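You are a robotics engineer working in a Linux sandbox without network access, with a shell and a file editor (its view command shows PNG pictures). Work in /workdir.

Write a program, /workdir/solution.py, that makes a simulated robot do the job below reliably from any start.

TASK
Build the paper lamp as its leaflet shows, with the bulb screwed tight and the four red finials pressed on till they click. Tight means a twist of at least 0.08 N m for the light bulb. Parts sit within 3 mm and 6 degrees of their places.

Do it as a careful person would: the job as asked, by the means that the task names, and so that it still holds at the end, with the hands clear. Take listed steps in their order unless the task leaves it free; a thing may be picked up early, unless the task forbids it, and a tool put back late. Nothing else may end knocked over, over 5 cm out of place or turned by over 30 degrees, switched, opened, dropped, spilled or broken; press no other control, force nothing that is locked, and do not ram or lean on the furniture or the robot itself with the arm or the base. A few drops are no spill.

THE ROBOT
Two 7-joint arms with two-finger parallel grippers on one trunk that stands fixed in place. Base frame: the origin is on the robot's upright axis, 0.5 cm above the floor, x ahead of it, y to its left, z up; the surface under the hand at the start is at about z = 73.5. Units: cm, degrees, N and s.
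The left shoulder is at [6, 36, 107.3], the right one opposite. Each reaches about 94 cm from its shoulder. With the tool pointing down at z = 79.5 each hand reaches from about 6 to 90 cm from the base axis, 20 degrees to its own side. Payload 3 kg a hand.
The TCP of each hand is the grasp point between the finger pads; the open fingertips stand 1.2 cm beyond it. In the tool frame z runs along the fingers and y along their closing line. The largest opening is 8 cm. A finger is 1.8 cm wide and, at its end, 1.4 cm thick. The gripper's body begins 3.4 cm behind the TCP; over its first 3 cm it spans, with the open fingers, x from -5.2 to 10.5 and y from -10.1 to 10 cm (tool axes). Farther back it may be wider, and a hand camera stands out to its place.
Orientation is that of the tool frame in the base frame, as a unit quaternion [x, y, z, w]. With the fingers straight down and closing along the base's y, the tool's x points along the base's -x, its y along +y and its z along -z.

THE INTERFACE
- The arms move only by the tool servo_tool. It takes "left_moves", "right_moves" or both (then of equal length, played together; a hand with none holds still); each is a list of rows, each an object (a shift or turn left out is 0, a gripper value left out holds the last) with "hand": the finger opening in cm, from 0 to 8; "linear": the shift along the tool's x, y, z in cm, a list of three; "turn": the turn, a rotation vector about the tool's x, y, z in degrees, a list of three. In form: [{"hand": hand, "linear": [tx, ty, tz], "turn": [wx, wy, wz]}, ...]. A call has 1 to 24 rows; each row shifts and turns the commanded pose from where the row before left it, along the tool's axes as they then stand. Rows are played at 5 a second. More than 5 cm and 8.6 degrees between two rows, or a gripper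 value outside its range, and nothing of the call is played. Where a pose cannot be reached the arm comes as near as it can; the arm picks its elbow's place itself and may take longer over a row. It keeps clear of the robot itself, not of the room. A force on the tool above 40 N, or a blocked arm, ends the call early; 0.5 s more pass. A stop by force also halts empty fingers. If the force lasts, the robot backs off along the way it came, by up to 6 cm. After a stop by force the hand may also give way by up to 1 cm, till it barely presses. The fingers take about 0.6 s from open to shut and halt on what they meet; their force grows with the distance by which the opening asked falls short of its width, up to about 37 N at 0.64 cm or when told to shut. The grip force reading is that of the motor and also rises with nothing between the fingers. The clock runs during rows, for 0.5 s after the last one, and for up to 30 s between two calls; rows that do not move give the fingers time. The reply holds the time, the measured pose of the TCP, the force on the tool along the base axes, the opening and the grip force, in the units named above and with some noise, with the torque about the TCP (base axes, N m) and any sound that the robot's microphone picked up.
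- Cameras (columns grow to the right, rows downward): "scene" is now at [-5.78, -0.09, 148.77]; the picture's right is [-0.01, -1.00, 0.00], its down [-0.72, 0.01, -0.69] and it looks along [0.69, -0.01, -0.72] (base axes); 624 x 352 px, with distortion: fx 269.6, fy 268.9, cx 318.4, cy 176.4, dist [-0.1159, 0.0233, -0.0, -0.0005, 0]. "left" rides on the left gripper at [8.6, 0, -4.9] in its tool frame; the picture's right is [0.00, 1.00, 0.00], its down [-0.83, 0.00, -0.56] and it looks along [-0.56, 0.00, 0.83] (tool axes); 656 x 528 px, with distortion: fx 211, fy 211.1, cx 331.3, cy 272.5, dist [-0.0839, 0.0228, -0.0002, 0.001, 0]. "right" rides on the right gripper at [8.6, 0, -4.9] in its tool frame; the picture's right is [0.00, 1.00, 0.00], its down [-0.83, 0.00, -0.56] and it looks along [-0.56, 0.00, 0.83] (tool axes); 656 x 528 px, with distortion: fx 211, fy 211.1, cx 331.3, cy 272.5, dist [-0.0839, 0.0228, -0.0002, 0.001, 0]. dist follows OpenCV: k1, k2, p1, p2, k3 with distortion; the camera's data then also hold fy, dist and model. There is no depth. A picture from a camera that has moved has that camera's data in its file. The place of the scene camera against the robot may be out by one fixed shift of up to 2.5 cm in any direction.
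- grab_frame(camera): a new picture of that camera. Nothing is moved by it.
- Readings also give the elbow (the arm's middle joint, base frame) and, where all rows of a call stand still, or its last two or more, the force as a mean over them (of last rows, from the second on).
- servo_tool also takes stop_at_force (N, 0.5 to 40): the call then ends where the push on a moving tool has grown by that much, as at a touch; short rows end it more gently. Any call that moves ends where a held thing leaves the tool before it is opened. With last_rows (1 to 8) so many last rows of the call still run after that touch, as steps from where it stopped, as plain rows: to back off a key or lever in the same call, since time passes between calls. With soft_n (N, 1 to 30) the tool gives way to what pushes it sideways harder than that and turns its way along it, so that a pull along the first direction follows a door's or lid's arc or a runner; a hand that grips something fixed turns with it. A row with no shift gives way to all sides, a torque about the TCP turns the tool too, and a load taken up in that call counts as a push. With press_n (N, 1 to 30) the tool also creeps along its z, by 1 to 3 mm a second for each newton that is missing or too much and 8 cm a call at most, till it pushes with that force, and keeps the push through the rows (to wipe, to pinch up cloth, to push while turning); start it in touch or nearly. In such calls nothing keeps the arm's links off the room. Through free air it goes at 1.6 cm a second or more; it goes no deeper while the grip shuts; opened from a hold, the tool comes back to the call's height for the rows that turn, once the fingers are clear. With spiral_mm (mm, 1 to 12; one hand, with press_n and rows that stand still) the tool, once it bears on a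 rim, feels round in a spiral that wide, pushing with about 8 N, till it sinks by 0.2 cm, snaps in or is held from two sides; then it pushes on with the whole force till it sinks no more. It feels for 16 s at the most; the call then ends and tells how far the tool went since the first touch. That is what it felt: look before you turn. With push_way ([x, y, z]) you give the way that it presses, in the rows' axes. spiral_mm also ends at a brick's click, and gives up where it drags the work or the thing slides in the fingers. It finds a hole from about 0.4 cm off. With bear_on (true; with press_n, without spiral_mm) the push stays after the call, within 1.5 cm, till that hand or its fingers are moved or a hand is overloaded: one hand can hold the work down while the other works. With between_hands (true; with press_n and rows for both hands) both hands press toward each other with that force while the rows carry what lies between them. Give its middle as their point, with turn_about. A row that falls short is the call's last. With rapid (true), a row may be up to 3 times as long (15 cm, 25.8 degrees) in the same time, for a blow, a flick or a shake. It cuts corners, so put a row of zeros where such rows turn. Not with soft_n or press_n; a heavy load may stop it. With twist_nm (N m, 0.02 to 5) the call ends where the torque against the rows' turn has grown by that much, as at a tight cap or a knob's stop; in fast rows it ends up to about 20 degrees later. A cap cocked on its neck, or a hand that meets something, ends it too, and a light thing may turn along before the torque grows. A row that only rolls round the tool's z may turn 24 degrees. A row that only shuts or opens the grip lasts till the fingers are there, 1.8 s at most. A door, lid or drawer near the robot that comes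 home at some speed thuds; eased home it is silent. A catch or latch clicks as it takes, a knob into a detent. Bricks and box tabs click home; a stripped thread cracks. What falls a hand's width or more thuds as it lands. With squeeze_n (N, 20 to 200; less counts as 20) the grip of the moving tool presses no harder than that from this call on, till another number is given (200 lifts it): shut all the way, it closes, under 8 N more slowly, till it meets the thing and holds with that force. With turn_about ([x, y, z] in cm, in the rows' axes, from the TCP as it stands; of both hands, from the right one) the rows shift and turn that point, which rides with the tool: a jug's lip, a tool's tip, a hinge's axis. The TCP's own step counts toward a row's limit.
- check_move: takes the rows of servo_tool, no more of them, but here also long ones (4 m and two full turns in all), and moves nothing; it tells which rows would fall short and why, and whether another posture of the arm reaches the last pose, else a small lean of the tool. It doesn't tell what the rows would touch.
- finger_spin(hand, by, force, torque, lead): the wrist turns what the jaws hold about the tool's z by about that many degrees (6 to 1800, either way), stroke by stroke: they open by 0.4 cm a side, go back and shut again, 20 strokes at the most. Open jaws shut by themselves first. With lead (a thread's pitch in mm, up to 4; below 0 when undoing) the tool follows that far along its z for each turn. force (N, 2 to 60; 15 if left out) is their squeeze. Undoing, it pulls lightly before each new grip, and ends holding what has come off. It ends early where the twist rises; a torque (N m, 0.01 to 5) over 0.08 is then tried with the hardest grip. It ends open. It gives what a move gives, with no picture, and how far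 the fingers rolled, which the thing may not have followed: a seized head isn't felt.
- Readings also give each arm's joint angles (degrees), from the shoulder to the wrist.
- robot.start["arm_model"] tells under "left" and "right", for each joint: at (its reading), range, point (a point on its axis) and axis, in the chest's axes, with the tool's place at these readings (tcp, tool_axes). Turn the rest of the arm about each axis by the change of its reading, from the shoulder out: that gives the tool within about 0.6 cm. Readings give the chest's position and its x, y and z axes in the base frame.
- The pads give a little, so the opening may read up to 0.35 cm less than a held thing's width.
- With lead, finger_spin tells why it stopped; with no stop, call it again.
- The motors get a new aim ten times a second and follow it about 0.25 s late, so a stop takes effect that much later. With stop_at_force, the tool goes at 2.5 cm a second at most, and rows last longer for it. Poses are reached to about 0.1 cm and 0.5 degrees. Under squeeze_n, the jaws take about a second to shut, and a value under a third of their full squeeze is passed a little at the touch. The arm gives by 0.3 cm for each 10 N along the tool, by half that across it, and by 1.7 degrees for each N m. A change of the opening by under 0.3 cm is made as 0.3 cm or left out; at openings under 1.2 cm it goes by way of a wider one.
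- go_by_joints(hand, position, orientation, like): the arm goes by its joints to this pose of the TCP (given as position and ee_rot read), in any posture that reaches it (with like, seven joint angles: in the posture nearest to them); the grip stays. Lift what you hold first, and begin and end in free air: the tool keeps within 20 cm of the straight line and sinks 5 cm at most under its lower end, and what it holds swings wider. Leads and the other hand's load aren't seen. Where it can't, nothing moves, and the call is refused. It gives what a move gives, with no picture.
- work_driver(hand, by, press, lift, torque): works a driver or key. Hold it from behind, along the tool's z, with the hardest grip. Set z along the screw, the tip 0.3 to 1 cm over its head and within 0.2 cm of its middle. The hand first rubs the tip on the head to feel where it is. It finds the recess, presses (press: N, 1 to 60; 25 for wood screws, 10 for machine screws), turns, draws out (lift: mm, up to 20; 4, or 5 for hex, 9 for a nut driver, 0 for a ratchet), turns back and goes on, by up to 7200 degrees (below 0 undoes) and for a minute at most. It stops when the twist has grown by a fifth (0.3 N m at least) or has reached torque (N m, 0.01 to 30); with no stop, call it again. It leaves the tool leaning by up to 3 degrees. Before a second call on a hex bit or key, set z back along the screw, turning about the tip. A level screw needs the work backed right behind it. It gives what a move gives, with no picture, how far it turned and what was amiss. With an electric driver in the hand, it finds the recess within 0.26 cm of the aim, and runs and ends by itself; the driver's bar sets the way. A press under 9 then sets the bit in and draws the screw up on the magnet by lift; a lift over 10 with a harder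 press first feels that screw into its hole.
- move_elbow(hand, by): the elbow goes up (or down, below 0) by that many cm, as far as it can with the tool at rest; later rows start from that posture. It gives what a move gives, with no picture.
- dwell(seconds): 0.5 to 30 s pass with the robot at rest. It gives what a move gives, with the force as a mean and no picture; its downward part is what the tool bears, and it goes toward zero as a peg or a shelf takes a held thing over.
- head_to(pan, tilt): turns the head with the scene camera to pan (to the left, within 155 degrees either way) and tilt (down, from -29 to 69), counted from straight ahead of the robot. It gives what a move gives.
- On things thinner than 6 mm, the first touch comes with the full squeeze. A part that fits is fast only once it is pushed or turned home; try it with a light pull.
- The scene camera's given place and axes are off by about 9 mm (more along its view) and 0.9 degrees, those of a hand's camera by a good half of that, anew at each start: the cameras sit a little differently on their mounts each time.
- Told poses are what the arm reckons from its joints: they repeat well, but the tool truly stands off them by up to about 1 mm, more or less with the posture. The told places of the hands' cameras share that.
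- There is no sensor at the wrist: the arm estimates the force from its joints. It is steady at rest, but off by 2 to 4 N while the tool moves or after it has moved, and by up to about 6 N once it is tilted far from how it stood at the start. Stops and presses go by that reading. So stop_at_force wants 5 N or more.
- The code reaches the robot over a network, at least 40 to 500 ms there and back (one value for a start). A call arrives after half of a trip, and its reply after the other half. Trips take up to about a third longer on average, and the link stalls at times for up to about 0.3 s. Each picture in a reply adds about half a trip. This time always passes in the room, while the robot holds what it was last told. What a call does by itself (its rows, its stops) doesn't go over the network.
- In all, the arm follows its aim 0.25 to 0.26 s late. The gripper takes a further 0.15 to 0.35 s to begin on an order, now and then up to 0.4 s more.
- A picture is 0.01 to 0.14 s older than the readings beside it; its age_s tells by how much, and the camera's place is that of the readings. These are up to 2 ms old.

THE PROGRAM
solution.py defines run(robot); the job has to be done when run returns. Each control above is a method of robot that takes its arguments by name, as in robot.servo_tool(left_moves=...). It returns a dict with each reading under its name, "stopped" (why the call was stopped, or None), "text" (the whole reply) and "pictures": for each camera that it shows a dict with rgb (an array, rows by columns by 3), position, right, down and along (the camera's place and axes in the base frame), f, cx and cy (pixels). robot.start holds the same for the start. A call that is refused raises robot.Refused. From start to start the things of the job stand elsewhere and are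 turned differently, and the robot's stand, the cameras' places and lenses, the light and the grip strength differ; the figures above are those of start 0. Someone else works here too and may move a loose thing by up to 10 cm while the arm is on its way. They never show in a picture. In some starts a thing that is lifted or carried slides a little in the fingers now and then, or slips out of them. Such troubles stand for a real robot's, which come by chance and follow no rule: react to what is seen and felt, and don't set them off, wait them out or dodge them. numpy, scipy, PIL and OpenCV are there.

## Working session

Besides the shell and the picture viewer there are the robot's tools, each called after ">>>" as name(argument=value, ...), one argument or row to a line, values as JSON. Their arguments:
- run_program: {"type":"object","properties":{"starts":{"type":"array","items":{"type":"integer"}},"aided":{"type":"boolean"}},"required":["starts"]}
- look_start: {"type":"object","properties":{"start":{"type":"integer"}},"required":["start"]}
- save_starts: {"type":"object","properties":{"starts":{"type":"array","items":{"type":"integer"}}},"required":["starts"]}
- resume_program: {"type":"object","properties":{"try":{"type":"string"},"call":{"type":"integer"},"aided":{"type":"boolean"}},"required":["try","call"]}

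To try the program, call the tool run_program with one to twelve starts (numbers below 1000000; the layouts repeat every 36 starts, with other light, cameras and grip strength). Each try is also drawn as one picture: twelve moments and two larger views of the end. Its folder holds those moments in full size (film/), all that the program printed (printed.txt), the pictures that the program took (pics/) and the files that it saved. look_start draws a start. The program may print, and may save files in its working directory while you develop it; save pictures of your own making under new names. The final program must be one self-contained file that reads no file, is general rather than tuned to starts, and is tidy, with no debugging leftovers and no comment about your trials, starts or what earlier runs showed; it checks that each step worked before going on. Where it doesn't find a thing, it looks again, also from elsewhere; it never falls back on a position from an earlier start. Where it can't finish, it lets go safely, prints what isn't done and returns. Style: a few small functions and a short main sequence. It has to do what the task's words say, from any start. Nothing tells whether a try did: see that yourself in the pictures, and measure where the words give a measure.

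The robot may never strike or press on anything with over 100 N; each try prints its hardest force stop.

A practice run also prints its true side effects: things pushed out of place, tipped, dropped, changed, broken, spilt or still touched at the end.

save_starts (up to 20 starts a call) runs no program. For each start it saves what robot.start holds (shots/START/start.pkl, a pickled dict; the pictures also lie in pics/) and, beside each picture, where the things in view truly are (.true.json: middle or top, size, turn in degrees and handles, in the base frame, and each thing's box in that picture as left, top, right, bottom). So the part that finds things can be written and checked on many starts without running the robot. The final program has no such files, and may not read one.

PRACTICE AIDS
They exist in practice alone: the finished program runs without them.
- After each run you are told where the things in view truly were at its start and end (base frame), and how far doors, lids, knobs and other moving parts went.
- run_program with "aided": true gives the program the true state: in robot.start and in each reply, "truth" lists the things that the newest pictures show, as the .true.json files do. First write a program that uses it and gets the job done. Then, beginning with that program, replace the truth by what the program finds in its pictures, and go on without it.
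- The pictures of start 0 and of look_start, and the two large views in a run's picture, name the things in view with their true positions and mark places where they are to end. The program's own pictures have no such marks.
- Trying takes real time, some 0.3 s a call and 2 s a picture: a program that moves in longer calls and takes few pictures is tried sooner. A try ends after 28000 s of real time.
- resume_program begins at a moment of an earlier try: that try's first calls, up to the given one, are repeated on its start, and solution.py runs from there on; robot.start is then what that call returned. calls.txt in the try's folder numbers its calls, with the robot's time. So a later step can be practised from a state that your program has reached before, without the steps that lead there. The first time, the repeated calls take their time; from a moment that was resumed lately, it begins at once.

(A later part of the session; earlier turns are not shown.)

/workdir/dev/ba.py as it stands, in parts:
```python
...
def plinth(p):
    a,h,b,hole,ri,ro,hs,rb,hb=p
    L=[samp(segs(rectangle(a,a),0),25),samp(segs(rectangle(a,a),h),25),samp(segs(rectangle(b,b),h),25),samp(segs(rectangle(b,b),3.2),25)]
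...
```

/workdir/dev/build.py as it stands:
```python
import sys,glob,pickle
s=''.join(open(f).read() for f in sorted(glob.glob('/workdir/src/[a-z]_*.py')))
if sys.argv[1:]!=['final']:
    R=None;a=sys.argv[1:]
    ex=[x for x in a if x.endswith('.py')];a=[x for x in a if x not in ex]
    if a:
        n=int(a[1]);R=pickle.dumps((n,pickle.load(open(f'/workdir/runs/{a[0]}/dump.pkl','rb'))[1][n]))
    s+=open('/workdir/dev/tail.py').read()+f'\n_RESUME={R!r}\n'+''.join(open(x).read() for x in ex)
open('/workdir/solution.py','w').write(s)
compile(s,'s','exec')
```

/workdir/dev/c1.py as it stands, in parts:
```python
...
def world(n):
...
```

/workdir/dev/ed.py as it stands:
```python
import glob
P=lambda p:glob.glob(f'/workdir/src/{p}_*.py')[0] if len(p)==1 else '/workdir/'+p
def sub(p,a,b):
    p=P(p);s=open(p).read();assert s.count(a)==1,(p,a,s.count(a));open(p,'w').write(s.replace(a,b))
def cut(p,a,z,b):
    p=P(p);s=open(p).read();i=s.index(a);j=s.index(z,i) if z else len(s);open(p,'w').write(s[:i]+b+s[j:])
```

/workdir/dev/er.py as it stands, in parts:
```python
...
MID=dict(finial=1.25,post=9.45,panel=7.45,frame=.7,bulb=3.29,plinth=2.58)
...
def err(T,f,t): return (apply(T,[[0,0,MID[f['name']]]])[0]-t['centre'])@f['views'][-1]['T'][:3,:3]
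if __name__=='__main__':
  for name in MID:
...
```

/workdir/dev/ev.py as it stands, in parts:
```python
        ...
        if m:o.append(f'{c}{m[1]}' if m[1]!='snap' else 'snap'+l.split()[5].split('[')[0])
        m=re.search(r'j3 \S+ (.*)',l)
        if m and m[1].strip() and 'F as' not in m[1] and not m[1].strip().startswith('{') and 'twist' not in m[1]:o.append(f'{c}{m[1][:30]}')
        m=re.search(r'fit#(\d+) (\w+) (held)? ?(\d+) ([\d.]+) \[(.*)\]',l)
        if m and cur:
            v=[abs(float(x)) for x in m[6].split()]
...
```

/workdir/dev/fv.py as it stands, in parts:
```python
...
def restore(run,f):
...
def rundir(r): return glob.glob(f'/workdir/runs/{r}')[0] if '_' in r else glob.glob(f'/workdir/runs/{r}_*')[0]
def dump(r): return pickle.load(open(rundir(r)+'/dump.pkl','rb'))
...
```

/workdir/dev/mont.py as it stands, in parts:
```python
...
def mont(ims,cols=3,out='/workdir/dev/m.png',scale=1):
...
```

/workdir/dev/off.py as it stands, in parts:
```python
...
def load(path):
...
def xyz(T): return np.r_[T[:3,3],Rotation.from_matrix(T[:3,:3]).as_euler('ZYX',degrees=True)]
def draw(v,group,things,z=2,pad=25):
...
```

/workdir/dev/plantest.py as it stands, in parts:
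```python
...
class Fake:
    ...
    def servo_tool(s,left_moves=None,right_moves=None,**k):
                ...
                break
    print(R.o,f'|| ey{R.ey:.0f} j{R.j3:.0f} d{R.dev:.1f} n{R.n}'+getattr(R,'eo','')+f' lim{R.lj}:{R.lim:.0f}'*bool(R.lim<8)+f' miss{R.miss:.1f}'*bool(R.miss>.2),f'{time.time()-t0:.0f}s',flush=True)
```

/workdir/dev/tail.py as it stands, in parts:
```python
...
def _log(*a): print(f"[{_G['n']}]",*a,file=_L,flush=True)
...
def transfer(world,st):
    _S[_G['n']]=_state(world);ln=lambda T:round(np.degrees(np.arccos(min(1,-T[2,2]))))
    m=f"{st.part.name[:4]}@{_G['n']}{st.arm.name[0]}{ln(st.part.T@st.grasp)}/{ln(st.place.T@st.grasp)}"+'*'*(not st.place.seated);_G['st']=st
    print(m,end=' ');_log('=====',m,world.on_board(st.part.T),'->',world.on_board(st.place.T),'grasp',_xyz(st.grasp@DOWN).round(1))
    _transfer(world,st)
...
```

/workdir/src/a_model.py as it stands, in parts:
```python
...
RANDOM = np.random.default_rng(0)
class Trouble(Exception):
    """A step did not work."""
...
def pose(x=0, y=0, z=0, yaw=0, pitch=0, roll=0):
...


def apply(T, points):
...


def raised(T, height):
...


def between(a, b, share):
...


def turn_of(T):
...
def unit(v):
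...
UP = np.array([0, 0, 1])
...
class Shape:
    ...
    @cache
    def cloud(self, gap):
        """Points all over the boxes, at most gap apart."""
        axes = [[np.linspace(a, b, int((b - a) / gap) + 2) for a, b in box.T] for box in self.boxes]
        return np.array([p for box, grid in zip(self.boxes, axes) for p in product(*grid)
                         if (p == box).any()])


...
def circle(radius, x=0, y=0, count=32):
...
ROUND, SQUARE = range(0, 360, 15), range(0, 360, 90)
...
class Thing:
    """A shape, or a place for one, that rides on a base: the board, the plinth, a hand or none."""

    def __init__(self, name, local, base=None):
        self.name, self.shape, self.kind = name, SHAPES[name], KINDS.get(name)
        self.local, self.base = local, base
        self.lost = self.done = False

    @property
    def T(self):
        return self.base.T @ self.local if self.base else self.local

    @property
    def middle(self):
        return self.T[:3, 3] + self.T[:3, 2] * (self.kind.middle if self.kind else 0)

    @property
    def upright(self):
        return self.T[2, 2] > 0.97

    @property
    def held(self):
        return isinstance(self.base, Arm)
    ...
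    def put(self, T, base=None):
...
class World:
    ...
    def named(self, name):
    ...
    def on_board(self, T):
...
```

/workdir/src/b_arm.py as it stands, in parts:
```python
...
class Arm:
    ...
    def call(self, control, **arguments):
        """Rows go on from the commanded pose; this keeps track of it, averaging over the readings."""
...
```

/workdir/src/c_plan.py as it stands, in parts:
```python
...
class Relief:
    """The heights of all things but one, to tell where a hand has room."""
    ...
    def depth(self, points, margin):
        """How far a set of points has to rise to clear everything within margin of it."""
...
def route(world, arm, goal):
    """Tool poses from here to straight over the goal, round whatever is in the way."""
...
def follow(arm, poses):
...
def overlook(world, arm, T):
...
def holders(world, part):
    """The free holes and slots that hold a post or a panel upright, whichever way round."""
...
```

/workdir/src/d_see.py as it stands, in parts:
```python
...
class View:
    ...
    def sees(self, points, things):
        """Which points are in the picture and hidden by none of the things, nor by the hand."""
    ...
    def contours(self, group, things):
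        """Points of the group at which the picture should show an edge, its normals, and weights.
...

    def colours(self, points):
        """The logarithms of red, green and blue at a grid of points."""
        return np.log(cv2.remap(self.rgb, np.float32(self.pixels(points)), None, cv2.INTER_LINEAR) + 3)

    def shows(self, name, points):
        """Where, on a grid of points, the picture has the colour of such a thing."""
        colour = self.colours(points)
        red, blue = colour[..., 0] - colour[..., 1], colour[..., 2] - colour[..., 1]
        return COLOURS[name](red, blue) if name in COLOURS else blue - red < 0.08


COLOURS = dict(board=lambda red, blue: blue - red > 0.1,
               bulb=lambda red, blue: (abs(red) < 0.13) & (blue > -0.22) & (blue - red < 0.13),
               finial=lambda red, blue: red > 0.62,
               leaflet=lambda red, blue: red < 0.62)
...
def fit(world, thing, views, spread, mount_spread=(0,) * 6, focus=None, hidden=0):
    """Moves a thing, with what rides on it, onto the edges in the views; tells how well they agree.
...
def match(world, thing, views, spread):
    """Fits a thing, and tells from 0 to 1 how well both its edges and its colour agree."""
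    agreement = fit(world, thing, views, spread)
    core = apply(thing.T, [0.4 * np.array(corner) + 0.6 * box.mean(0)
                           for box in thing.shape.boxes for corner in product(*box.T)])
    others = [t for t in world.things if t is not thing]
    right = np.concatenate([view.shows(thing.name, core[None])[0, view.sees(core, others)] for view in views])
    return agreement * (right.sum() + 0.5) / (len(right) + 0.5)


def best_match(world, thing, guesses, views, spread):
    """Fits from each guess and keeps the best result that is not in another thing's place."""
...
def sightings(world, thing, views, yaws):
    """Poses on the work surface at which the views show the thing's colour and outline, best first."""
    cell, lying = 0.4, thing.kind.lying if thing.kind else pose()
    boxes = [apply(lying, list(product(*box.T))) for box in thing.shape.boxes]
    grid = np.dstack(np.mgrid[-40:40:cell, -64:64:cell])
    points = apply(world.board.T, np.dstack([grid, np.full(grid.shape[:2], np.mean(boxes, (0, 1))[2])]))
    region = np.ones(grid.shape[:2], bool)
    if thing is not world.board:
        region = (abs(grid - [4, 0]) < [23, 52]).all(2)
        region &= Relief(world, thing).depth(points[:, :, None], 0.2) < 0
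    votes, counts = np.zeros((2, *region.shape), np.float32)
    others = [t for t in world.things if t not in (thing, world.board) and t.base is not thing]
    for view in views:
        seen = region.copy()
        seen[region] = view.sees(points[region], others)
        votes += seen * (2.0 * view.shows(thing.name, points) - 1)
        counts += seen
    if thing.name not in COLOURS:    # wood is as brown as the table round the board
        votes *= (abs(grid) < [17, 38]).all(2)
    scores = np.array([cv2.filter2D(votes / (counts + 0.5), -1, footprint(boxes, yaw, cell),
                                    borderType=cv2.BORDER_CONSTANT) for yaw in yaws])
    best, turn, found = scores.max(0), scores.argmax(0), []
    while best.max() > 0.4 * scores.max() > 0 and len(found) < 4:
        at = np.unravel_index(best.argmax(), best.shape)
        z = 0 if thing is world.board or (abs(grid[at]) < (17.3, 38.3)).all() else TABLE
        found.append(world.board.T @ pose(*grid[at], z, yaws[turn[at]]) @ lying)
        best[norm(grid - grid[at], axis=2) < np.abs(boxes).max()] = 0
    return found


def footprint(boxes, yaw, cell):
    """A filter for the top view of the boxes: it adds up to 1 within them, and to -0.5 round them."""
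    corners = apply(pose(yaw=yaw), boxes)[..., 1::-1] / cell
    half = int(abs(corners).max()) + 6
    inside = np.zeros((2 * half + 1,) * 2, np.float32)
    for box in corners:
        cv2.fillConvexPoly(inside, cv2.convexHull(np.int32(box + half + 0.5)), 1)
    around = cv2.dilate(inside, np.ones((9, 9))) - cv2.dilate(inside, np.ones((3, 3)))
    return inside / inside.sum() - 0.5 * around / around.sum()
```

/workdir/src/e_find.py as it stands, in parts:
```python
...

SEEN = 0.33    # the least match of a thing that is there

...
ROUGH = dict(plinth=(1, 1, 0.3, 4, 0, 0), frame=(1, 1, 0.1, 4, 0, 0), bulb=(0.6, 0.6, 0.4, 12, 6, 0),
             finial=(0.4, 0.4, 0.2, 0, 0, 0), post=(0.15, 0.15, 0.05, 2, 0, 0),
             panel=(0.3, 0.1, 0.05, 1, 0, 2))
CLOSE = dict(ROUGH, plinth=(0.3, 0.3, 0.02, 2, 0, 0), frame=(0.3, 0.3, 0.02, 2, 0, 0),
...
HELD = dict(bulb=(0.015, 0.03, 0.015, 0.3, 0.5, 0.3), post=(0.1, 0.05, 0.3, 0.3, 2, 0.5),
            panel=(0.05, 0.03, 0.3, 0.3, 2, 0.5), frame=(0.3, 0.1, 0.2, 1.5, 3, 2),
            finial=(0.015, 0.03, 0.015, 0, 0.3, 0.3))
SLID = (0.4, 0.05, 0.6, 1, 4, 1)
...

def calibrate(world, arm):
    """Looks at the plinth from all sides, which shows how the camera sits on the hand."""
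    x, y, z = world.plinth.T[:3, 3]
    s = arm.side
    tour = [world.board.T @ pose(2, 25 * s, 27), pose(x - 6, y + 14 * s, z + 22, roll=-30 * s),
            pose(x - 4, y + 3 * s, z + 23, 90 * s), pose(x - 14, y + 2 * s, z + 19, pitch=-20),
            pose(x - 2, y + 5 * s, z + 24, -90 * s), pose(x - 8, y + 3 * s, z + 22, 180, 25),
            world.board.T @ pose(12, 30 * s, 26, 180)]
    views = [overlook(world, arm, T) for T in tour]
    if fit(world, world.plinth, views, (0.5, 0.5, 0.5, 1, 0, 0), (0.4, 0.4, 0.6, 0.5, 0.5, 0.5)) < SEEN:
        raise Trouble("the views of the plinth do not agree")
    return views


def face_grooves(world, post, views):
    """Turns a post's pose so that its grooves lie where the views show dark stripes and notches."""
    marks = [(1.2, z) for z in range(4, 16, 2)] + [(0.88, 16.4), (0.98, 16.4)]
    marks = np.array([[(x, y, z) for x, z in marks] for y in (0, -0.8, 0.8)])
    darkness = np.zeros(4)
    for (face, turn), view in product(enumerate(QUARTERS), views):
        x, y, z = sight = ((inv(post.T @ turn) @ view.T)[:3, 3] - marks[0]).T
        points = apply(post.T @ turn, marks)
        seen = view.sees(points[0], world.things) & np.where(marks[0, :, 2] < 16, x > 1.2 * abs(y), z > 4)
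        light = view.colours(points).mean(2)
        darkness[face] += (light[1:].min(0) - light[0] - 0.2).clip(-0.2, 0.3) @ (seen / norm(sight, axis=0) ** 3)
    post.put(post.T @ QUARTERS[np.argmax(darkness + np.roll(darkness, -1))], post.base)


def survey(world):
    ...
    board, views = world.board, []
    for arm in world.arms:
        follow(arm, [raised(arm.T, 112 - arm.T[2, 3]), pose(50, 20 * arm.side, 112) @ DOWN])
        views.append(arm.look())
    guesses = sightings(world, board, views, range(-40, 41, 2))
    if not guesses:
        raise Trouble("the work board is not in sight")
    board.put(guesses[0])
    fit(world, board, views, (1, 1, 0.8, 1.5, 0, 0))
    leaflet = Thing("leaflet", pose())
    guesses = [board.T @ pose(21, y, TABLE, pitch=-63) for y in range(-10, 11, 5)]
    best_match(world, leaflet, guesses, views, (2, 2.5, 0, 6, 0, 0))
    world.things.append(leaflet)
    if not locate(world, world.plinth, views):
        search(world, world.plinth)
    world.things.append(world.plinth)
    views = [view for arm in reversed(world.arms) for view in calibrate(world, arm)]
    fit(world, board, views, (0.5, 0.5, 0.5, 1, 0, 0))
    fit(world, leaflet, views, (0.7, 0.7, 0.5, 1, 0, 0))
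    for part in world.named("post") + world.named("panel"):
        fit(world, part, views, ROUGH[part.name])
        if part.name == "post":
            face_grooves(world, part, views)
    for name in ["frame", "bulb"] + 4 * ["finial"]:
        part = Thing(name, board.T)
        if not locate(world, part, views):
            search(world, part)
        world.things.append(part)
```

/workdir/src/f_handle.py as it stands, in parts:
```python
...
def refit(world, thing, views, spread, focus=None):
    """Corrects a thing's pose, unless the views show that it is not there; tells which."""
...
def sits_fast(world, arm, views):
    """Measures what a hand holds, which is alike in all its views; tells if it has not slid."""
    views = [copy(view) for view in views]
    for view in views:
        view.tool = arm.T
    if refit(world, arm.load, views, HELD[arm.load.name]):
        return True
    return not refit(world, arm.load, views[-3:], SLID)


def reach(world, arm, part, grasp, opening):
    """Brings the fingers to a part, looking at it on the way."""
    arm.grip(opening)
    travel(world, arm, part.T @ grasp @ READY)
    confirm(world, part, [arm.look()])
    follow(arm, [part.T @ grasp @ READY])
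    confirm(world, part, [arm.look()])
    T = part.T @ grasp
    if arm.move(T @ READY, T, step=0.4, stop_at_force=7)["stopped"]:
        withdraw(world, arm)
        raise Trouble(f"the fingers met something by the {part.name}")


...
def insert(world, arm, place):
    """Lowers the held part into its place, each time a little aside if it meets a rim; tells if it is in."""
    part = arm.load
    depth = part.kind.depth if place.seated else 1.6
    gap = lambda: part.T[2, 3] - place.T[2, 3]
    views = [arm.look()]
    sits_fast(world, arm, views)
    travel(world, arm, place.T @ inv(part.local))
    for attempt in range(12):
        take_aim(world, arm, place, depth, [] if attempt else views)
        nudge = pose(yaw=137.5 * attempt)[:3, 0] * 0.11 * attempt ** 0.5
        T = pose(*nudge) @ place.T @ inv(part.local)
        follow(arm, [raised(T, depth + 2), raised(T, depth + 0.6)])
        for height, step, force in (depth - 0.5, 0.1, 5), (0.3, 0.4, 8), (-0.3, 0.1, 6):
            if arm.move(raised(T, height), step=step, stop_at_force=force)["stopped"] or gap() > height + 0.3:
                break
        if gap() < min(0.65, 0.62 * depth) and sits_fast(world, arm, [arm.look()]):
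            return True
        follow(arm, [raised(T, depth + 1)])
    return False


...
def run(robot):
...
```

View /workdir/dev/m.png

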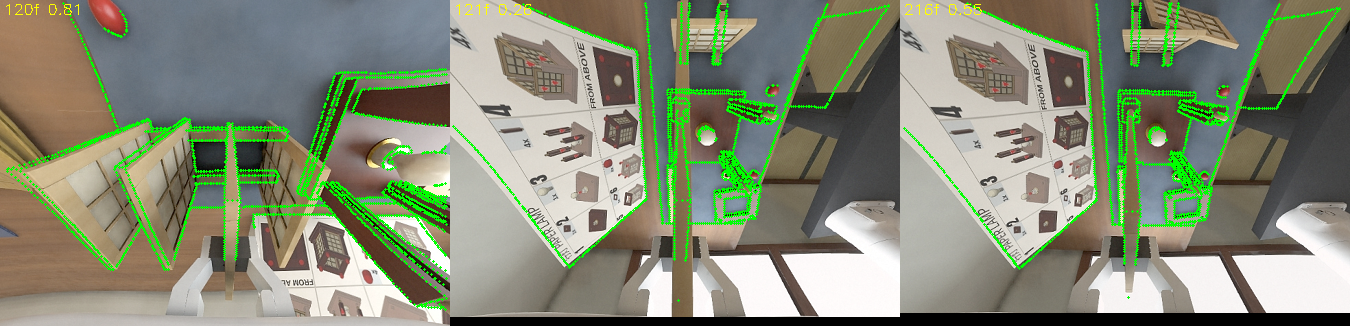

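```bash
cd /workdir/dev && cat sl.py; python3 sl.py 028 2>&1 | cut -c1-300 | tail -12; sleep 420; cat p1.txt p2.txt | sed 's/||.* \([0-9]*s\)$/\1/; s/ |/|/g' | cut -c1-150 | tail -n +6
```

```text
"""true in-hand changes"""
from er import *
for name in MID:
    last=None;o=[]
    for d,i,f,t in cases(sys.argv[1],name):
        if not f['held']: last=None;continue
        T=f['views'][-1]['T'];p=apply(inv(T),[t['centre']])[0]
        if last is not None and last[0]==d and norm(p-last[1])>.2:o.append(f"s{d.split('start')[1]}@{f['views'][-1]['pic']['id']}{(p-last[1]).round(1)}")
        if last is None and norm(e:=err(f['T0'],f,t))>.3:o.append(f"s{d.split('start')[1]}@{f['views'][-1]['pic']['id']}L{-e.round(1)}")
        last=d,p
    print(name,*o)
finial s0@360[-0.2 -0.  -0.1] s15@360L[-0.3  0.   0.1]
post s0@161L[0.3 0.  0.1] s16@235[ 0.2 -0.   0.1]
panel s16@455[ 0.7  0.  -0.1]
frame
bulb
plinth
4|bu r37/30|po l0 l0 l0 l0|pa l10 r0 r10 r0|fr l0|fi r25 l10 r0 r5 63s
6|bu l28/53s20|po l20 l20 l10 l10|pa r10 r10 r0 r0|fr l0|fi r10 r5 r0 r0 67s
8|po l40/50* l50/40*|bu l15s20* l36/40|po l0* r50/40 l50/40 r10 l10|pa r10 r0 r0 r0|fr l0|fi r0 r5 r0 r25 151s
10|fi l10*|bu r15/62s20|po l0 l10 l0 l0|pa r10 r10 r0 r0|fr l0|fi l0 r0 r5 r5 96s
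8|po l40/50* l40/50*|bu l15s20* l46/30|po l50/40 l50/40 r0 r0 l10 l10|pa r10 r0 r0 r0|fr l0|fi r0 r5 r0 r25 126s
12|po l40/50* l50/40*|bu l12/18s20* l36/40|po l50/40 l50/40 l20 l10|pa r20 r10 r0 r0|fr l0|fi r30 r5 l0 r0 120s
1|bu r36/40|po l10 l0 l0 l0|pa l20 r20 r10 r0|fr l0|fi r10 r20 r5 r0 65s
3|bu l14s20* r36/40|po l10 l0 l0 l0|pa l10 r20 r10 l0 r10|fr l0|fi l10 r35 r5 68s
5|bu l28/53s20|po l0 l0 l0 l0|pa l20 r0 r10 r0|fr l0|fi r10 r10 r5 r0 70s
7|bu r17/60|po l10 l0 l0 l0|pa l20 r0 r10 r0|fr l0|fi r10 l0 r0 r5 79s
9|bu r26/50|po l30 l10 l10 l0|pa r10 l40 r10 r20 r10|fr l0|fi r30 l10 r0 r5 69s
11|bu r37/30|po l0 l10 l0 l0|pa r10 r0 r0 r0|fr l0|fi l0 r5 42s
13|bu l27/53s20|po r10 l0 l0 l0|pa r10 r0 r0 r0|fr l0|fi r0 r5 r5 r10 74s
15|bu r37/40|po l10 l0 l0 l0|pa r20 r0 r10 r0|fr l0|fi l10 l5 r0 r0 73s
17|bu l12s20* l38/44s20|po l0 l0 l0 l0|pa l10 r20 r0 r0|fr l0|fi l0 r5 r0 68s
```

```bash
cd /workdir/dev && cat > e1.py <<'E'
from ed import *
sub('a','''    @cache
    def cloud(''','''    @property
    def core(self):
        """Points well inside the boxes."""
        return np.array([0.4 * np.array(corner) + 0.6 * box.mean(0) for box in self.boxes for corner in product(*box.T)])

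    @cache
    def cloud(''')
sub('d','''    core = apply(thing.T, [0.4 * np.array(corner) + 0.6 * box.mean(0)
                           for box in thing.shape.boxes for corner in product(*box.T)])
    others = [t for t in world.things if t is not thing]
''','''    core, others = apply(thing.T, thing.shape.core), [t for t in world.things if t is not thing]
''')
sub('d','''def footprint(''','''def novelties(world, part, view):
    """Maps of what the other things do not explain: the part's colour, and edges of eight directions."""
    others = [thing for thing in world.things if thing is not part]
    known, patterned = np.zeros((2, *view.rgb.shape[:2]), np.uint8)
    known[tuple(np.int32(view.pixels(view.contours(others, others)[0])).T[::-1])] = 1
    for thing in others:
        if thing.name in ("panel", "leaflet", part.name):
            cv2.fillConvexPoly(patterned, cv2.convexHull(np.int32(view.pixels(apply(thing.T, thing.shape.cloud(4))))), 1)
    edges = (norm(view.edges, axis=2) > 1.5) & (cv2.dilate(known, np.ones((7, 7))) + patterned == 0)
    distances = [cv2.distanceTransform(np.uint8(~edges | (unit(view.edges) @ way < 0.85)), cv2.DIST_L2, 3)
                 for way in circle(1, count=8)]
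    return cv2.blur(np.where(patterned, 0.3, coloured(part.name, view.rgb)), (9, 9)), np.dstack(distances)


def likeness(view, maps, T, marks, core, blur):
    """How well a shape's marks (point, direction) and its core, at poses T, meet a view's novelties."""
    at = lambda pixels: tuple(np.int32(pixels[..., 1 - i]).clip(0, view.rgb.shape[i] - 1) for i in (0, 1))
    pixels = view.pixels(apply(T, marks[:, :3]))
    ways = (view.pixels(apply(T, marks[:, :3] + 0.1 * marks[:, 3:6])) - pixels) @ [1j, -1]
    distances = maps[1][*at(pixels), np.int32(np.angle(ways ** 2) * 4 / np.pi + 8.5) % 8]
    return maps[0][at(view.pixels(apply(T, core)))].mean(-1), (1 / (1 + (distances / blur) ** 2)).mean(-1)


def tumbles(world, part, views):
    """Poses of a fallen part, resting on whatever is there: random tries, ever closer round the best."""
    shape, middle, relief = part.shape, part.kind.middle * UP, Relief(world, part)
    marks = RANDOM.choice(shape.edges if len(shape.edges) else shape.skin, 30)[:, :6] - [*middle, 0, 0, 0]
    maps, best = [novelties(world, part, view) for view in views], np.tile(pose(*part.middle), (200, 1, 1))
    for size in (10, 6, 3, 2, 1.5, 1, 0.6, 0.3):
        T = np.tile(best[np.arange(200) % 130], (120, 1, 1, 1))
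        turns = Rotation.from_rotvec(RANDOM.normal(0, size / 6, (119 * 200, 3))).as_matrix()
        T[1:, :, :3, :3] @= turns.reshape(119, 200, 3, 3)
        T[1:, :, :2, 3] += RANDOM.normal(0, size, (119, 200, 2))
        T = raised(T, relief.depth(apply(T, marks[:, :3]), 0))
        colour, outline = np.mean([likeness(view, found, T, marks, shape.core - middle, 2 + 4 * min(size, 3))
                                   for view, found in zip(views, maps)], 0)
        score = colour * outline ** bool(len(shape.edges))
        best = T[score.argmax(0), range(200)][np.argsort(-score.max(0))]
    ends = apply(best, [[0, 0, 2], [0, 0, -2]]).reshape(200, 6)
    return [T for i, T in enumerate(best) if (norm(ends[:i] - ends[i], axis=1) > 1.5).all()][:10]


def footprint(''')
cut('d','    def colours(self','COLOURS = ','''    def colours(self, points):
        return cv2.remap(self.rgb, np.float32(self.pixels(points)), None, cv2.INTER_LINEAR)


def coloured(name, rgb):
    """Which of these colours such a thing may have."""
    red, green, blue = np.moveaxis(np.log(rgb + 3), -1, 0)
    return COLOURS[name](red - green, blue - green) if name in COLOURS else blue - red < 0.08


''')
sub('d','view.shows(thing.name, core[None])[0, view.sees(core, others)] for view in views])','coloured(thing.name, view.colours(core[None]))[0, view.sees(core, others)]\n                            for view in views])')
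sub('d','view.shows(thing.name, points)','coloured(thing.name, view.colours(points))')
sub('e','view.colours(points).mean(2)','np.log(view.colours(points) + 3).mean(2)')
sub('e','''             panel=(0.3, 0.1, 0.05, 1, 0, 2))''','''             panel=(0.3, 0.1, 0.05, 1, 0, 2), board=(1, 1, 0.8, 1.5, 0, 0))''')
sub('e','fit(world, board, views, (1, 1, 0.8, 1.5, 0, 0))','fit(world, board, views, ROUGH["board"])')
cut('e','SLID = ','def calibrate(','''SLID, FALLEN = (0.4, 0.05, 0.6, 1, 4, 1), (0.4, 0.4, 0.3, 6, 6, 6)


def locate(world, thing, views):
    """Tells how well the views show the thing: where it was, in a holder, or on the work surface."""
    guesses = [thing.T] + sightings(world, thing, views, ROUND if thing.name != "finial" else [0])
    if thing is world.plinth:
        guesses += [T @ pose(yaw=a) for T in guesses[1:2] for a in range(-30, 60, 15)]
    guesses += [place.T for place in holders(world, thing)]
    return best_match(world, thing, guesses, views, ROUGH[thing.name])


def locate_fallen(world, part, views):
    """The same for a part that may also have fallen anyhow."""
    plain, T = locate(world, part, views), part.T
    turns = [pose(0, 0, 0, yaw, flip) @ pose(z=-part.kind.middle) for yaw in (0, 30, 60) for flip in (0, 180)]
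    fallen = best_match(world, part, [T] + [a @ b for a, b in product(tumbles(world, part, views[-4:]), turns)],
                        views, FALLEN)
    if fallen < plain + 0.05:
        part.put(T)
    if part.name in ("panel", "frame") and part.T[2, 2] < 0:    # these are alike either way up
        part.put(part.T @ pose(z=2 * part.kind.middle, pitch=180))
    if part.name == "post":
        face_grooves(world, part, views)
    return max(plain, fallen)


def search(world, thing):
    """Looks for a thing from all sides of ever more places, beginning where it was last."""
    last, views = thing.T, []
    x, y, _ = world.on_board(pose(*thing.middle))
    for x, y in [(x, y)] + sorted(product((-8, 12), (-32, 0, 32)), key=lambda spot: np.hypot(spot[0] - x, spot[1] - y)):
        arm = max(world.arms, key=lambda arm: arm.side * y - 10 * arm.parked)
        views += [overlook(world, arm, world.board.T @ pose(x, y, 18, yaw * arm.side)) for yaw in (-90, 0, 90, 180)]
        thing.put(last)
        if (locate_fallen if thing.kind else locate)(world, thing, views) > FOUND - 0.005 * len(views):
            thing.lost = False
            return
    thing.put(last)
    raise Trouble(f"a {thing.name} is nowhere to be seen")


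''')
sub('e','SEEN = 0.33    # the least match of a thing that is there','SEEN, FOUND = 0.33, 0.52    # the least match of a thing that is where expected, and of one that was lost')
sub('e','if not locate(world, world.plinth, views):','if locate(world, world.plinth, views) < SEEN:')
sub('e','if not locate(world, part, views):','if locate(world, part, views) < SEEN:')
cut('f','    if refit(world, arm.load, views, HELD','def reach(','''    part = arm.load
    usual, T = fit(world, part, views, HELD[part.name], hidden=0.7), part.T
    slid = [arm.T @ pose(z=z, pitch=angle) @ part.local for z in (0, 1) for angle in range(-48, 49, 8)]
    if usual < 0.55 and best_match(world, part, slid, views, SLID) > max(usual + 0.1, SEEN):
        return False
    part.put(T, arm)
    return True


''')
E
python3 e1.py; grep -h "held" ../runs/028_start{0,4,10,14,15}/log.txt | awk '{k=$3; v=$6; n[k]++; s[k]+=v; if(!(k in m)||v<m[k])m[k]=v; if(v<.55)l[k]++} END{for(k in n)print k,n[k],s[k]/n[k],m[k],l[k]}'; cat p1.txt p2.txt | sed 's/||.* \([0-9]*s\)$/\1/; s/ |/|/g' | cut -c1-150 | grep -E "^(1[2-9]|[23][0-9])\|" | sort -n | tail -n +6
```

```text
finial 56 0.66125 0.36 5
panel 61 0.725738 0.64 
bulb 21 0.570952 0.41 13
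frame 12 0.663333 0.54 1
post 62 0.669032 0.49 2
17|bu l12s20* l38/44s20|po l0 l0 l0 l0|pa l10 r20 r0 r0|fr l0|fi l0 r5 r0 68s
19|bu l26/50|po l0 l0 l0 l0|pa l10 r10 r20 r0|fr l10|fi l5 l0 r0 r5 72s
24|bu r37/30|po l20 r20 l20 r10 l10 l20|pa r10 r30 r10|fi r20*|pa r10 r0|fr l10|fi r10 r10 r0 r0 92s
```

```bash
cd /workdir/dev && cat > t_drop.py <<'E'

# ---- practice harness: lets parts fall from the own fingers, to test the recovery
_D=dict(rng=None,due=False,count={},P=_DROPS)
_tr2=transfer
def transfer(world,st):
    if _D['rng'] is None:_D['rng']=np.random.default_rng(int(abs(world.plinth.T[:3,3].sum())*1e4))
    _D['due']=_D['rng'].random()<_D['P'].get(st.part.name,0) and not _D['count'].get(id(st.part));_D['world']=world
    _tr2(world,st)
_go=go
def go(world,arm,goal):
    if not(arm.load and _D['due']):return _go(world,arm,goal)
    _D['due']=False;_D['count'][id(arm.load)]=1;P=route(world,arm,goal);k=_D['rng'].integers(1,len(P)+1)
    if k>2:follow(arm,P[:k-2])
    rows=[]
    for i,T in enumerate((P+P[-1:]*3)[max(k-2,0):k+2]):
        c=inv(arm.aim)@T;f=min(1,4.8/(norm(c[:3,3])+1e-6),8.3/(norm(turn_of(c))+1e-6));arm.aim=between(arm.aim,T,f)
        rows.append(dict(linear=(f*c[:3,3]).tolist(),turn=(f*turn_of(c)).tolist(),**(dict(hand=min(8,arm.opening+.7)) if i else {})))
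    arm.robot.servo_tool(**{arm.name+'_moves':rows});_log('DROP',arm.load.name,world.on_board(arm.load.T));print('DROP',end=' ')
    arm.call('servo_tool',**{arm.name+'_moves':[dict(hand=0.)]})
_search=search
def search(world,thing):
    try:_search(world,thing)
    finally:
        tr=[t for k in list(_S)[::-1] if isinstance(k,tuple) and k[1]>_G['n']-9 for t in _S[k] if thing.name in t['name']]
        c=apply(thing.T,[[0,0,dict(finial=1.25,post=9.45,panel=7.45,frame=.7,bulb=3.29,plinth=2.58,board=0)[thing.name]]])[0]
        t=min(tr,key=lambda t:norm(t['centre']-c)) if tr else None
        _log('SEARCHED',thing.name,'LOST'*thing.lost,world.on_board(pose(*c)),f'tilt{np.degrees(np.arccos(thing.T[2,2].clip(-1,1))):.0f}',t and f"err {norm(t['centre']-c):.1f} true tilt {t['tilt']}")
_lf=locate_fallen
def locate_fallen(world,part,views):
    n=len(_F);r=_lf(world,part,views);del _F[n+1:];_log('LOCATE',f'#{n}',part.name,len(views),f'{r:.2f}');return r
_adv=advance
def advance(world,parts):
    try:_adv(world,parts)
    except Trouble as e:
        if 'no hand can bring' in str(e) or 'nowhere' in str(e):
            for t in world.things:
                if t.lost:t.lost=False;t.done=True;_log('GIVEUP',t.name);print('GIVEUP',end=' ')
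        else:raise
_print=print
def print(*a,**k):
    if not str(a[0]).startswith('Trying'):_print(*a,**k)
    else:_print('!',end=' ')
E
cat > s6.py <<'E'
from fv import *
for d in sorted(glob.glob('/workdir/runs/028_*')):
    F,S=pickle.load(open(d+'/dump.pkl','rb'));o=[]
    for i,f in enumerate(F):
        if f['held'] and f['r']<.55 and f['spread']!=SLID and (i<135 or i==216 or '16' not in d):
            w,t,V=restore(d,f);a=t.base;u=fit(w,t,V,HELD[t.name],hidden=.7);T=t.T
            r=best_match(w,t,[a.T@pose(z=z,pitch=p)@t.local for z in(0,1) for p in range(-48,49,8)],V,SLID)
            o.append(f"{t.name[:3]}{u:.2f}>{r:.2f}"+(str(xyz(inv(a.T)@t.T@inv(T)@a.T).round(1)[[0,2,4]]) if r>u+.05 else ''))
    print(d[-7:],*o)
E
python3 s6.py; echo "_DROPS=dict(bulb=.6,post=.5,frame=.6,finial=.5)" > t_p.py; cd ..; python3 dev/build.py dev/t_p.py dev/t_drop.py
```

```text
_start0 fin0.35>0.73[-0.2 -0.2 15.9] fin0.46>0.79[-0.5 -0.1 21.5] fin0.52>0.63[-0.5 -0.1 22.1]
start10 bul0.49>0.41 bul0.52>0.49 bul0.52>0.55 bul0.45>0.50[ 0.1 -0.  -4.5] pos0.54>0.50 pos0.49>0.51 pos0.49>0.50 fra0.54>0.51
start14 bul0.44>0.36 bul0.41>0.39 bul0.41>0.35 fin0.48>0.60[ 0.  -0.1 -0.2]
start15 bul0.50>0.42 bul0.54>0.46 fin0.49>0.56[-0.3  0.3 -0.3]
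start16 bul0.52>0.37 pan0.25>0.53[ 0.1  0.1 40.4] pan0.27>0.72[ 0.2  0.3 45.1] pan0.24>0.77[-0.   0.1 54.4] pan0.24>0.77[-0.1  0.2 54.7]
_start4 bul0.52>0.51 bul0.49>0.52 bul0.49>0.54[-0.2  0.3  3.5] bul0.51>0.50
```

```bash
cd /workdir/dev && python3 - <<'E'
from ed import *
sub('f','usual + 0.1,','usual + 0.15,')
E
cat > lf.py <<'E'
"""lf.py RUN fit# ... : replays locate_fallen"""
from fv import *
from er import MID
def case(run,k,show=True):
    F,S=dump(run);f=F[k];w,t,V=restore(rundir(run),f);t0=time.time();r=locate_fallen(w,t,V)
    tr=[x for v in f['views'] for x in S.get(('truth',v['pic']['id']),[]) if t.name in x['name']]
    tr=[x for x in tr if all(norm(x['centre']-apply(o.T,[[0,0,MID[t.name]]])[0])>1.3 for o in w.named(t.name) if o is not t)]
    c=apply(t.T,[[0,0,MID[t.name]]])[0];x=tr[-1] if tr else None
    print(run,k,t.name,len(V),f"r{r:.2f} tilt{np.degrees(np.arccos(t.T[2,2].clip(-1,1))):.0f}",x and f"true {w.on_board(pose(*x['centre'])).round(1)} {x['tilt']} err {norm(x['centre']-c):.1f}",f'{time.time()-t0:.0f}s',flush=True)
    v=max(V,key=lambda v:len(v.contours([t],[o for o in w.things if o is not t])[0]))
    im=draw(v,[t],[o for o in w.things if o is not t or len(t.shape.edges)],280,40);cv2.putText(im,f"{run[-2:]}#{k} {r:.2f}",(3,14),0,.5,(0,255,255));return im
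if __name__=='__main__':
    ims=[]
    for k in sys.argv[1:]:
        if '_' in k:run=k
        else:ims.append(case(run,int(k)))
    mont(ims,5)
E
grep -E "fit#.* panel  [2-6] " ../runs/027_start1/log.txt | head -3; grep -E "fit#.* panel  4 " ../runs/028_start16/log.txt | head -1; python3 lf.py 028_start16 113 175
```

```text
[248]    fit#100 panel  2 0.14 [-0.21 -0.02  0.01 -0.35  0.    2.67]
[248]    fit#101 panel  2 0.54 [ 0.17  0.19  0.02  1.23 -0.   -2.14]
[410]    fit#179 panel  4 0.16 [-0.01  0.01  0.    0.13 -0.   -0.02]
028_start16 113 panel 2 r0.63 tilt3 true [  6.2 -16.8   7.3] 3 err 0.1 11s
028_start16 175 panel 3 r0.69 tilt80 true [  1.4 -19.4   6.1] 80 err 0.1 10s
```

```bash
cd /workdir && python3 - <<'E'
import sys;sys.path.insert(0,'dev')
from ed import *
sub('dev/ev.py',"and not m[1].strip().startswith('{')","and not m[1].strip().startswith(('{','gap'))")
sub('dev/ev.py',"        m=re.search(r'j3","        m=re.search(r'(\\w+) leant on something, up to (\\d+)',l)\n        if m:o.append(f'{c}LEANT {m[1]}{m[2]}')\n        if 'TROUBLE' in l or 'SEARCHED' in l or 'GIVEUP' in l:o.append('\\n   '+re.sub(r' +',' ',l.strip().split(\"['\")[0]))\n        m=re.search(r'j3")
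sub('dev/ev.py',"        if m and cur:","        if m and cur and (m[3] or int(m[4])==1 or m[2]=='plinth'):")
sub('dev/tail.py',"    print(m,end=' ');","    ")
E
python3 dev/build.py; cat dev/p1.txt dev/p2.txt | sed 's/||.* \([0-9]*s\)$/\1/; s/ |/|/g' | cut -c1-150 | grep -E "^(1[4-9]|[23][0-9])\|" | sort -n
```

```text
14|bu r46/30|po l10 l0 l0 l0|pa l10 r10 r20 r10|fr l10|fi r35 l0 r0 r5 58s
15|bu r37/40|po l10 l0 l0 l0|pa r20 r0 r10 r0|fr l0|fi l10 l5 r0 r0 73s
16|fi r0*|bu r36/40|po r10 l20 l0 l0|pa r10 r0 r0 r0|fr l0|fi r5 r0 r20 r10 145s
17|bu l12s20* l38/44s20|po l0 l0 l0 l0|pa l10 r20 r0 r0|fr l0|fi l0 r5 r0 68s
19|bu l26/50|po l0 l0 l0 l0|pa l10 r10 r20 r0|fr l10|fi l5 l0 r0 r5 72s
21|bu r12s20* l36/40|po l30 l20 l20 l10|pa r20 r0 r10 r0|fr l0|fi r5 r10 r0 r0 111s
24|bu r37/30|po l20 r20 l20 r10 l10 l20|pa r10 r30 r10|fi r20*|pa r10 r0|fr l10|fi r10 r10 r0 r0 92s
```

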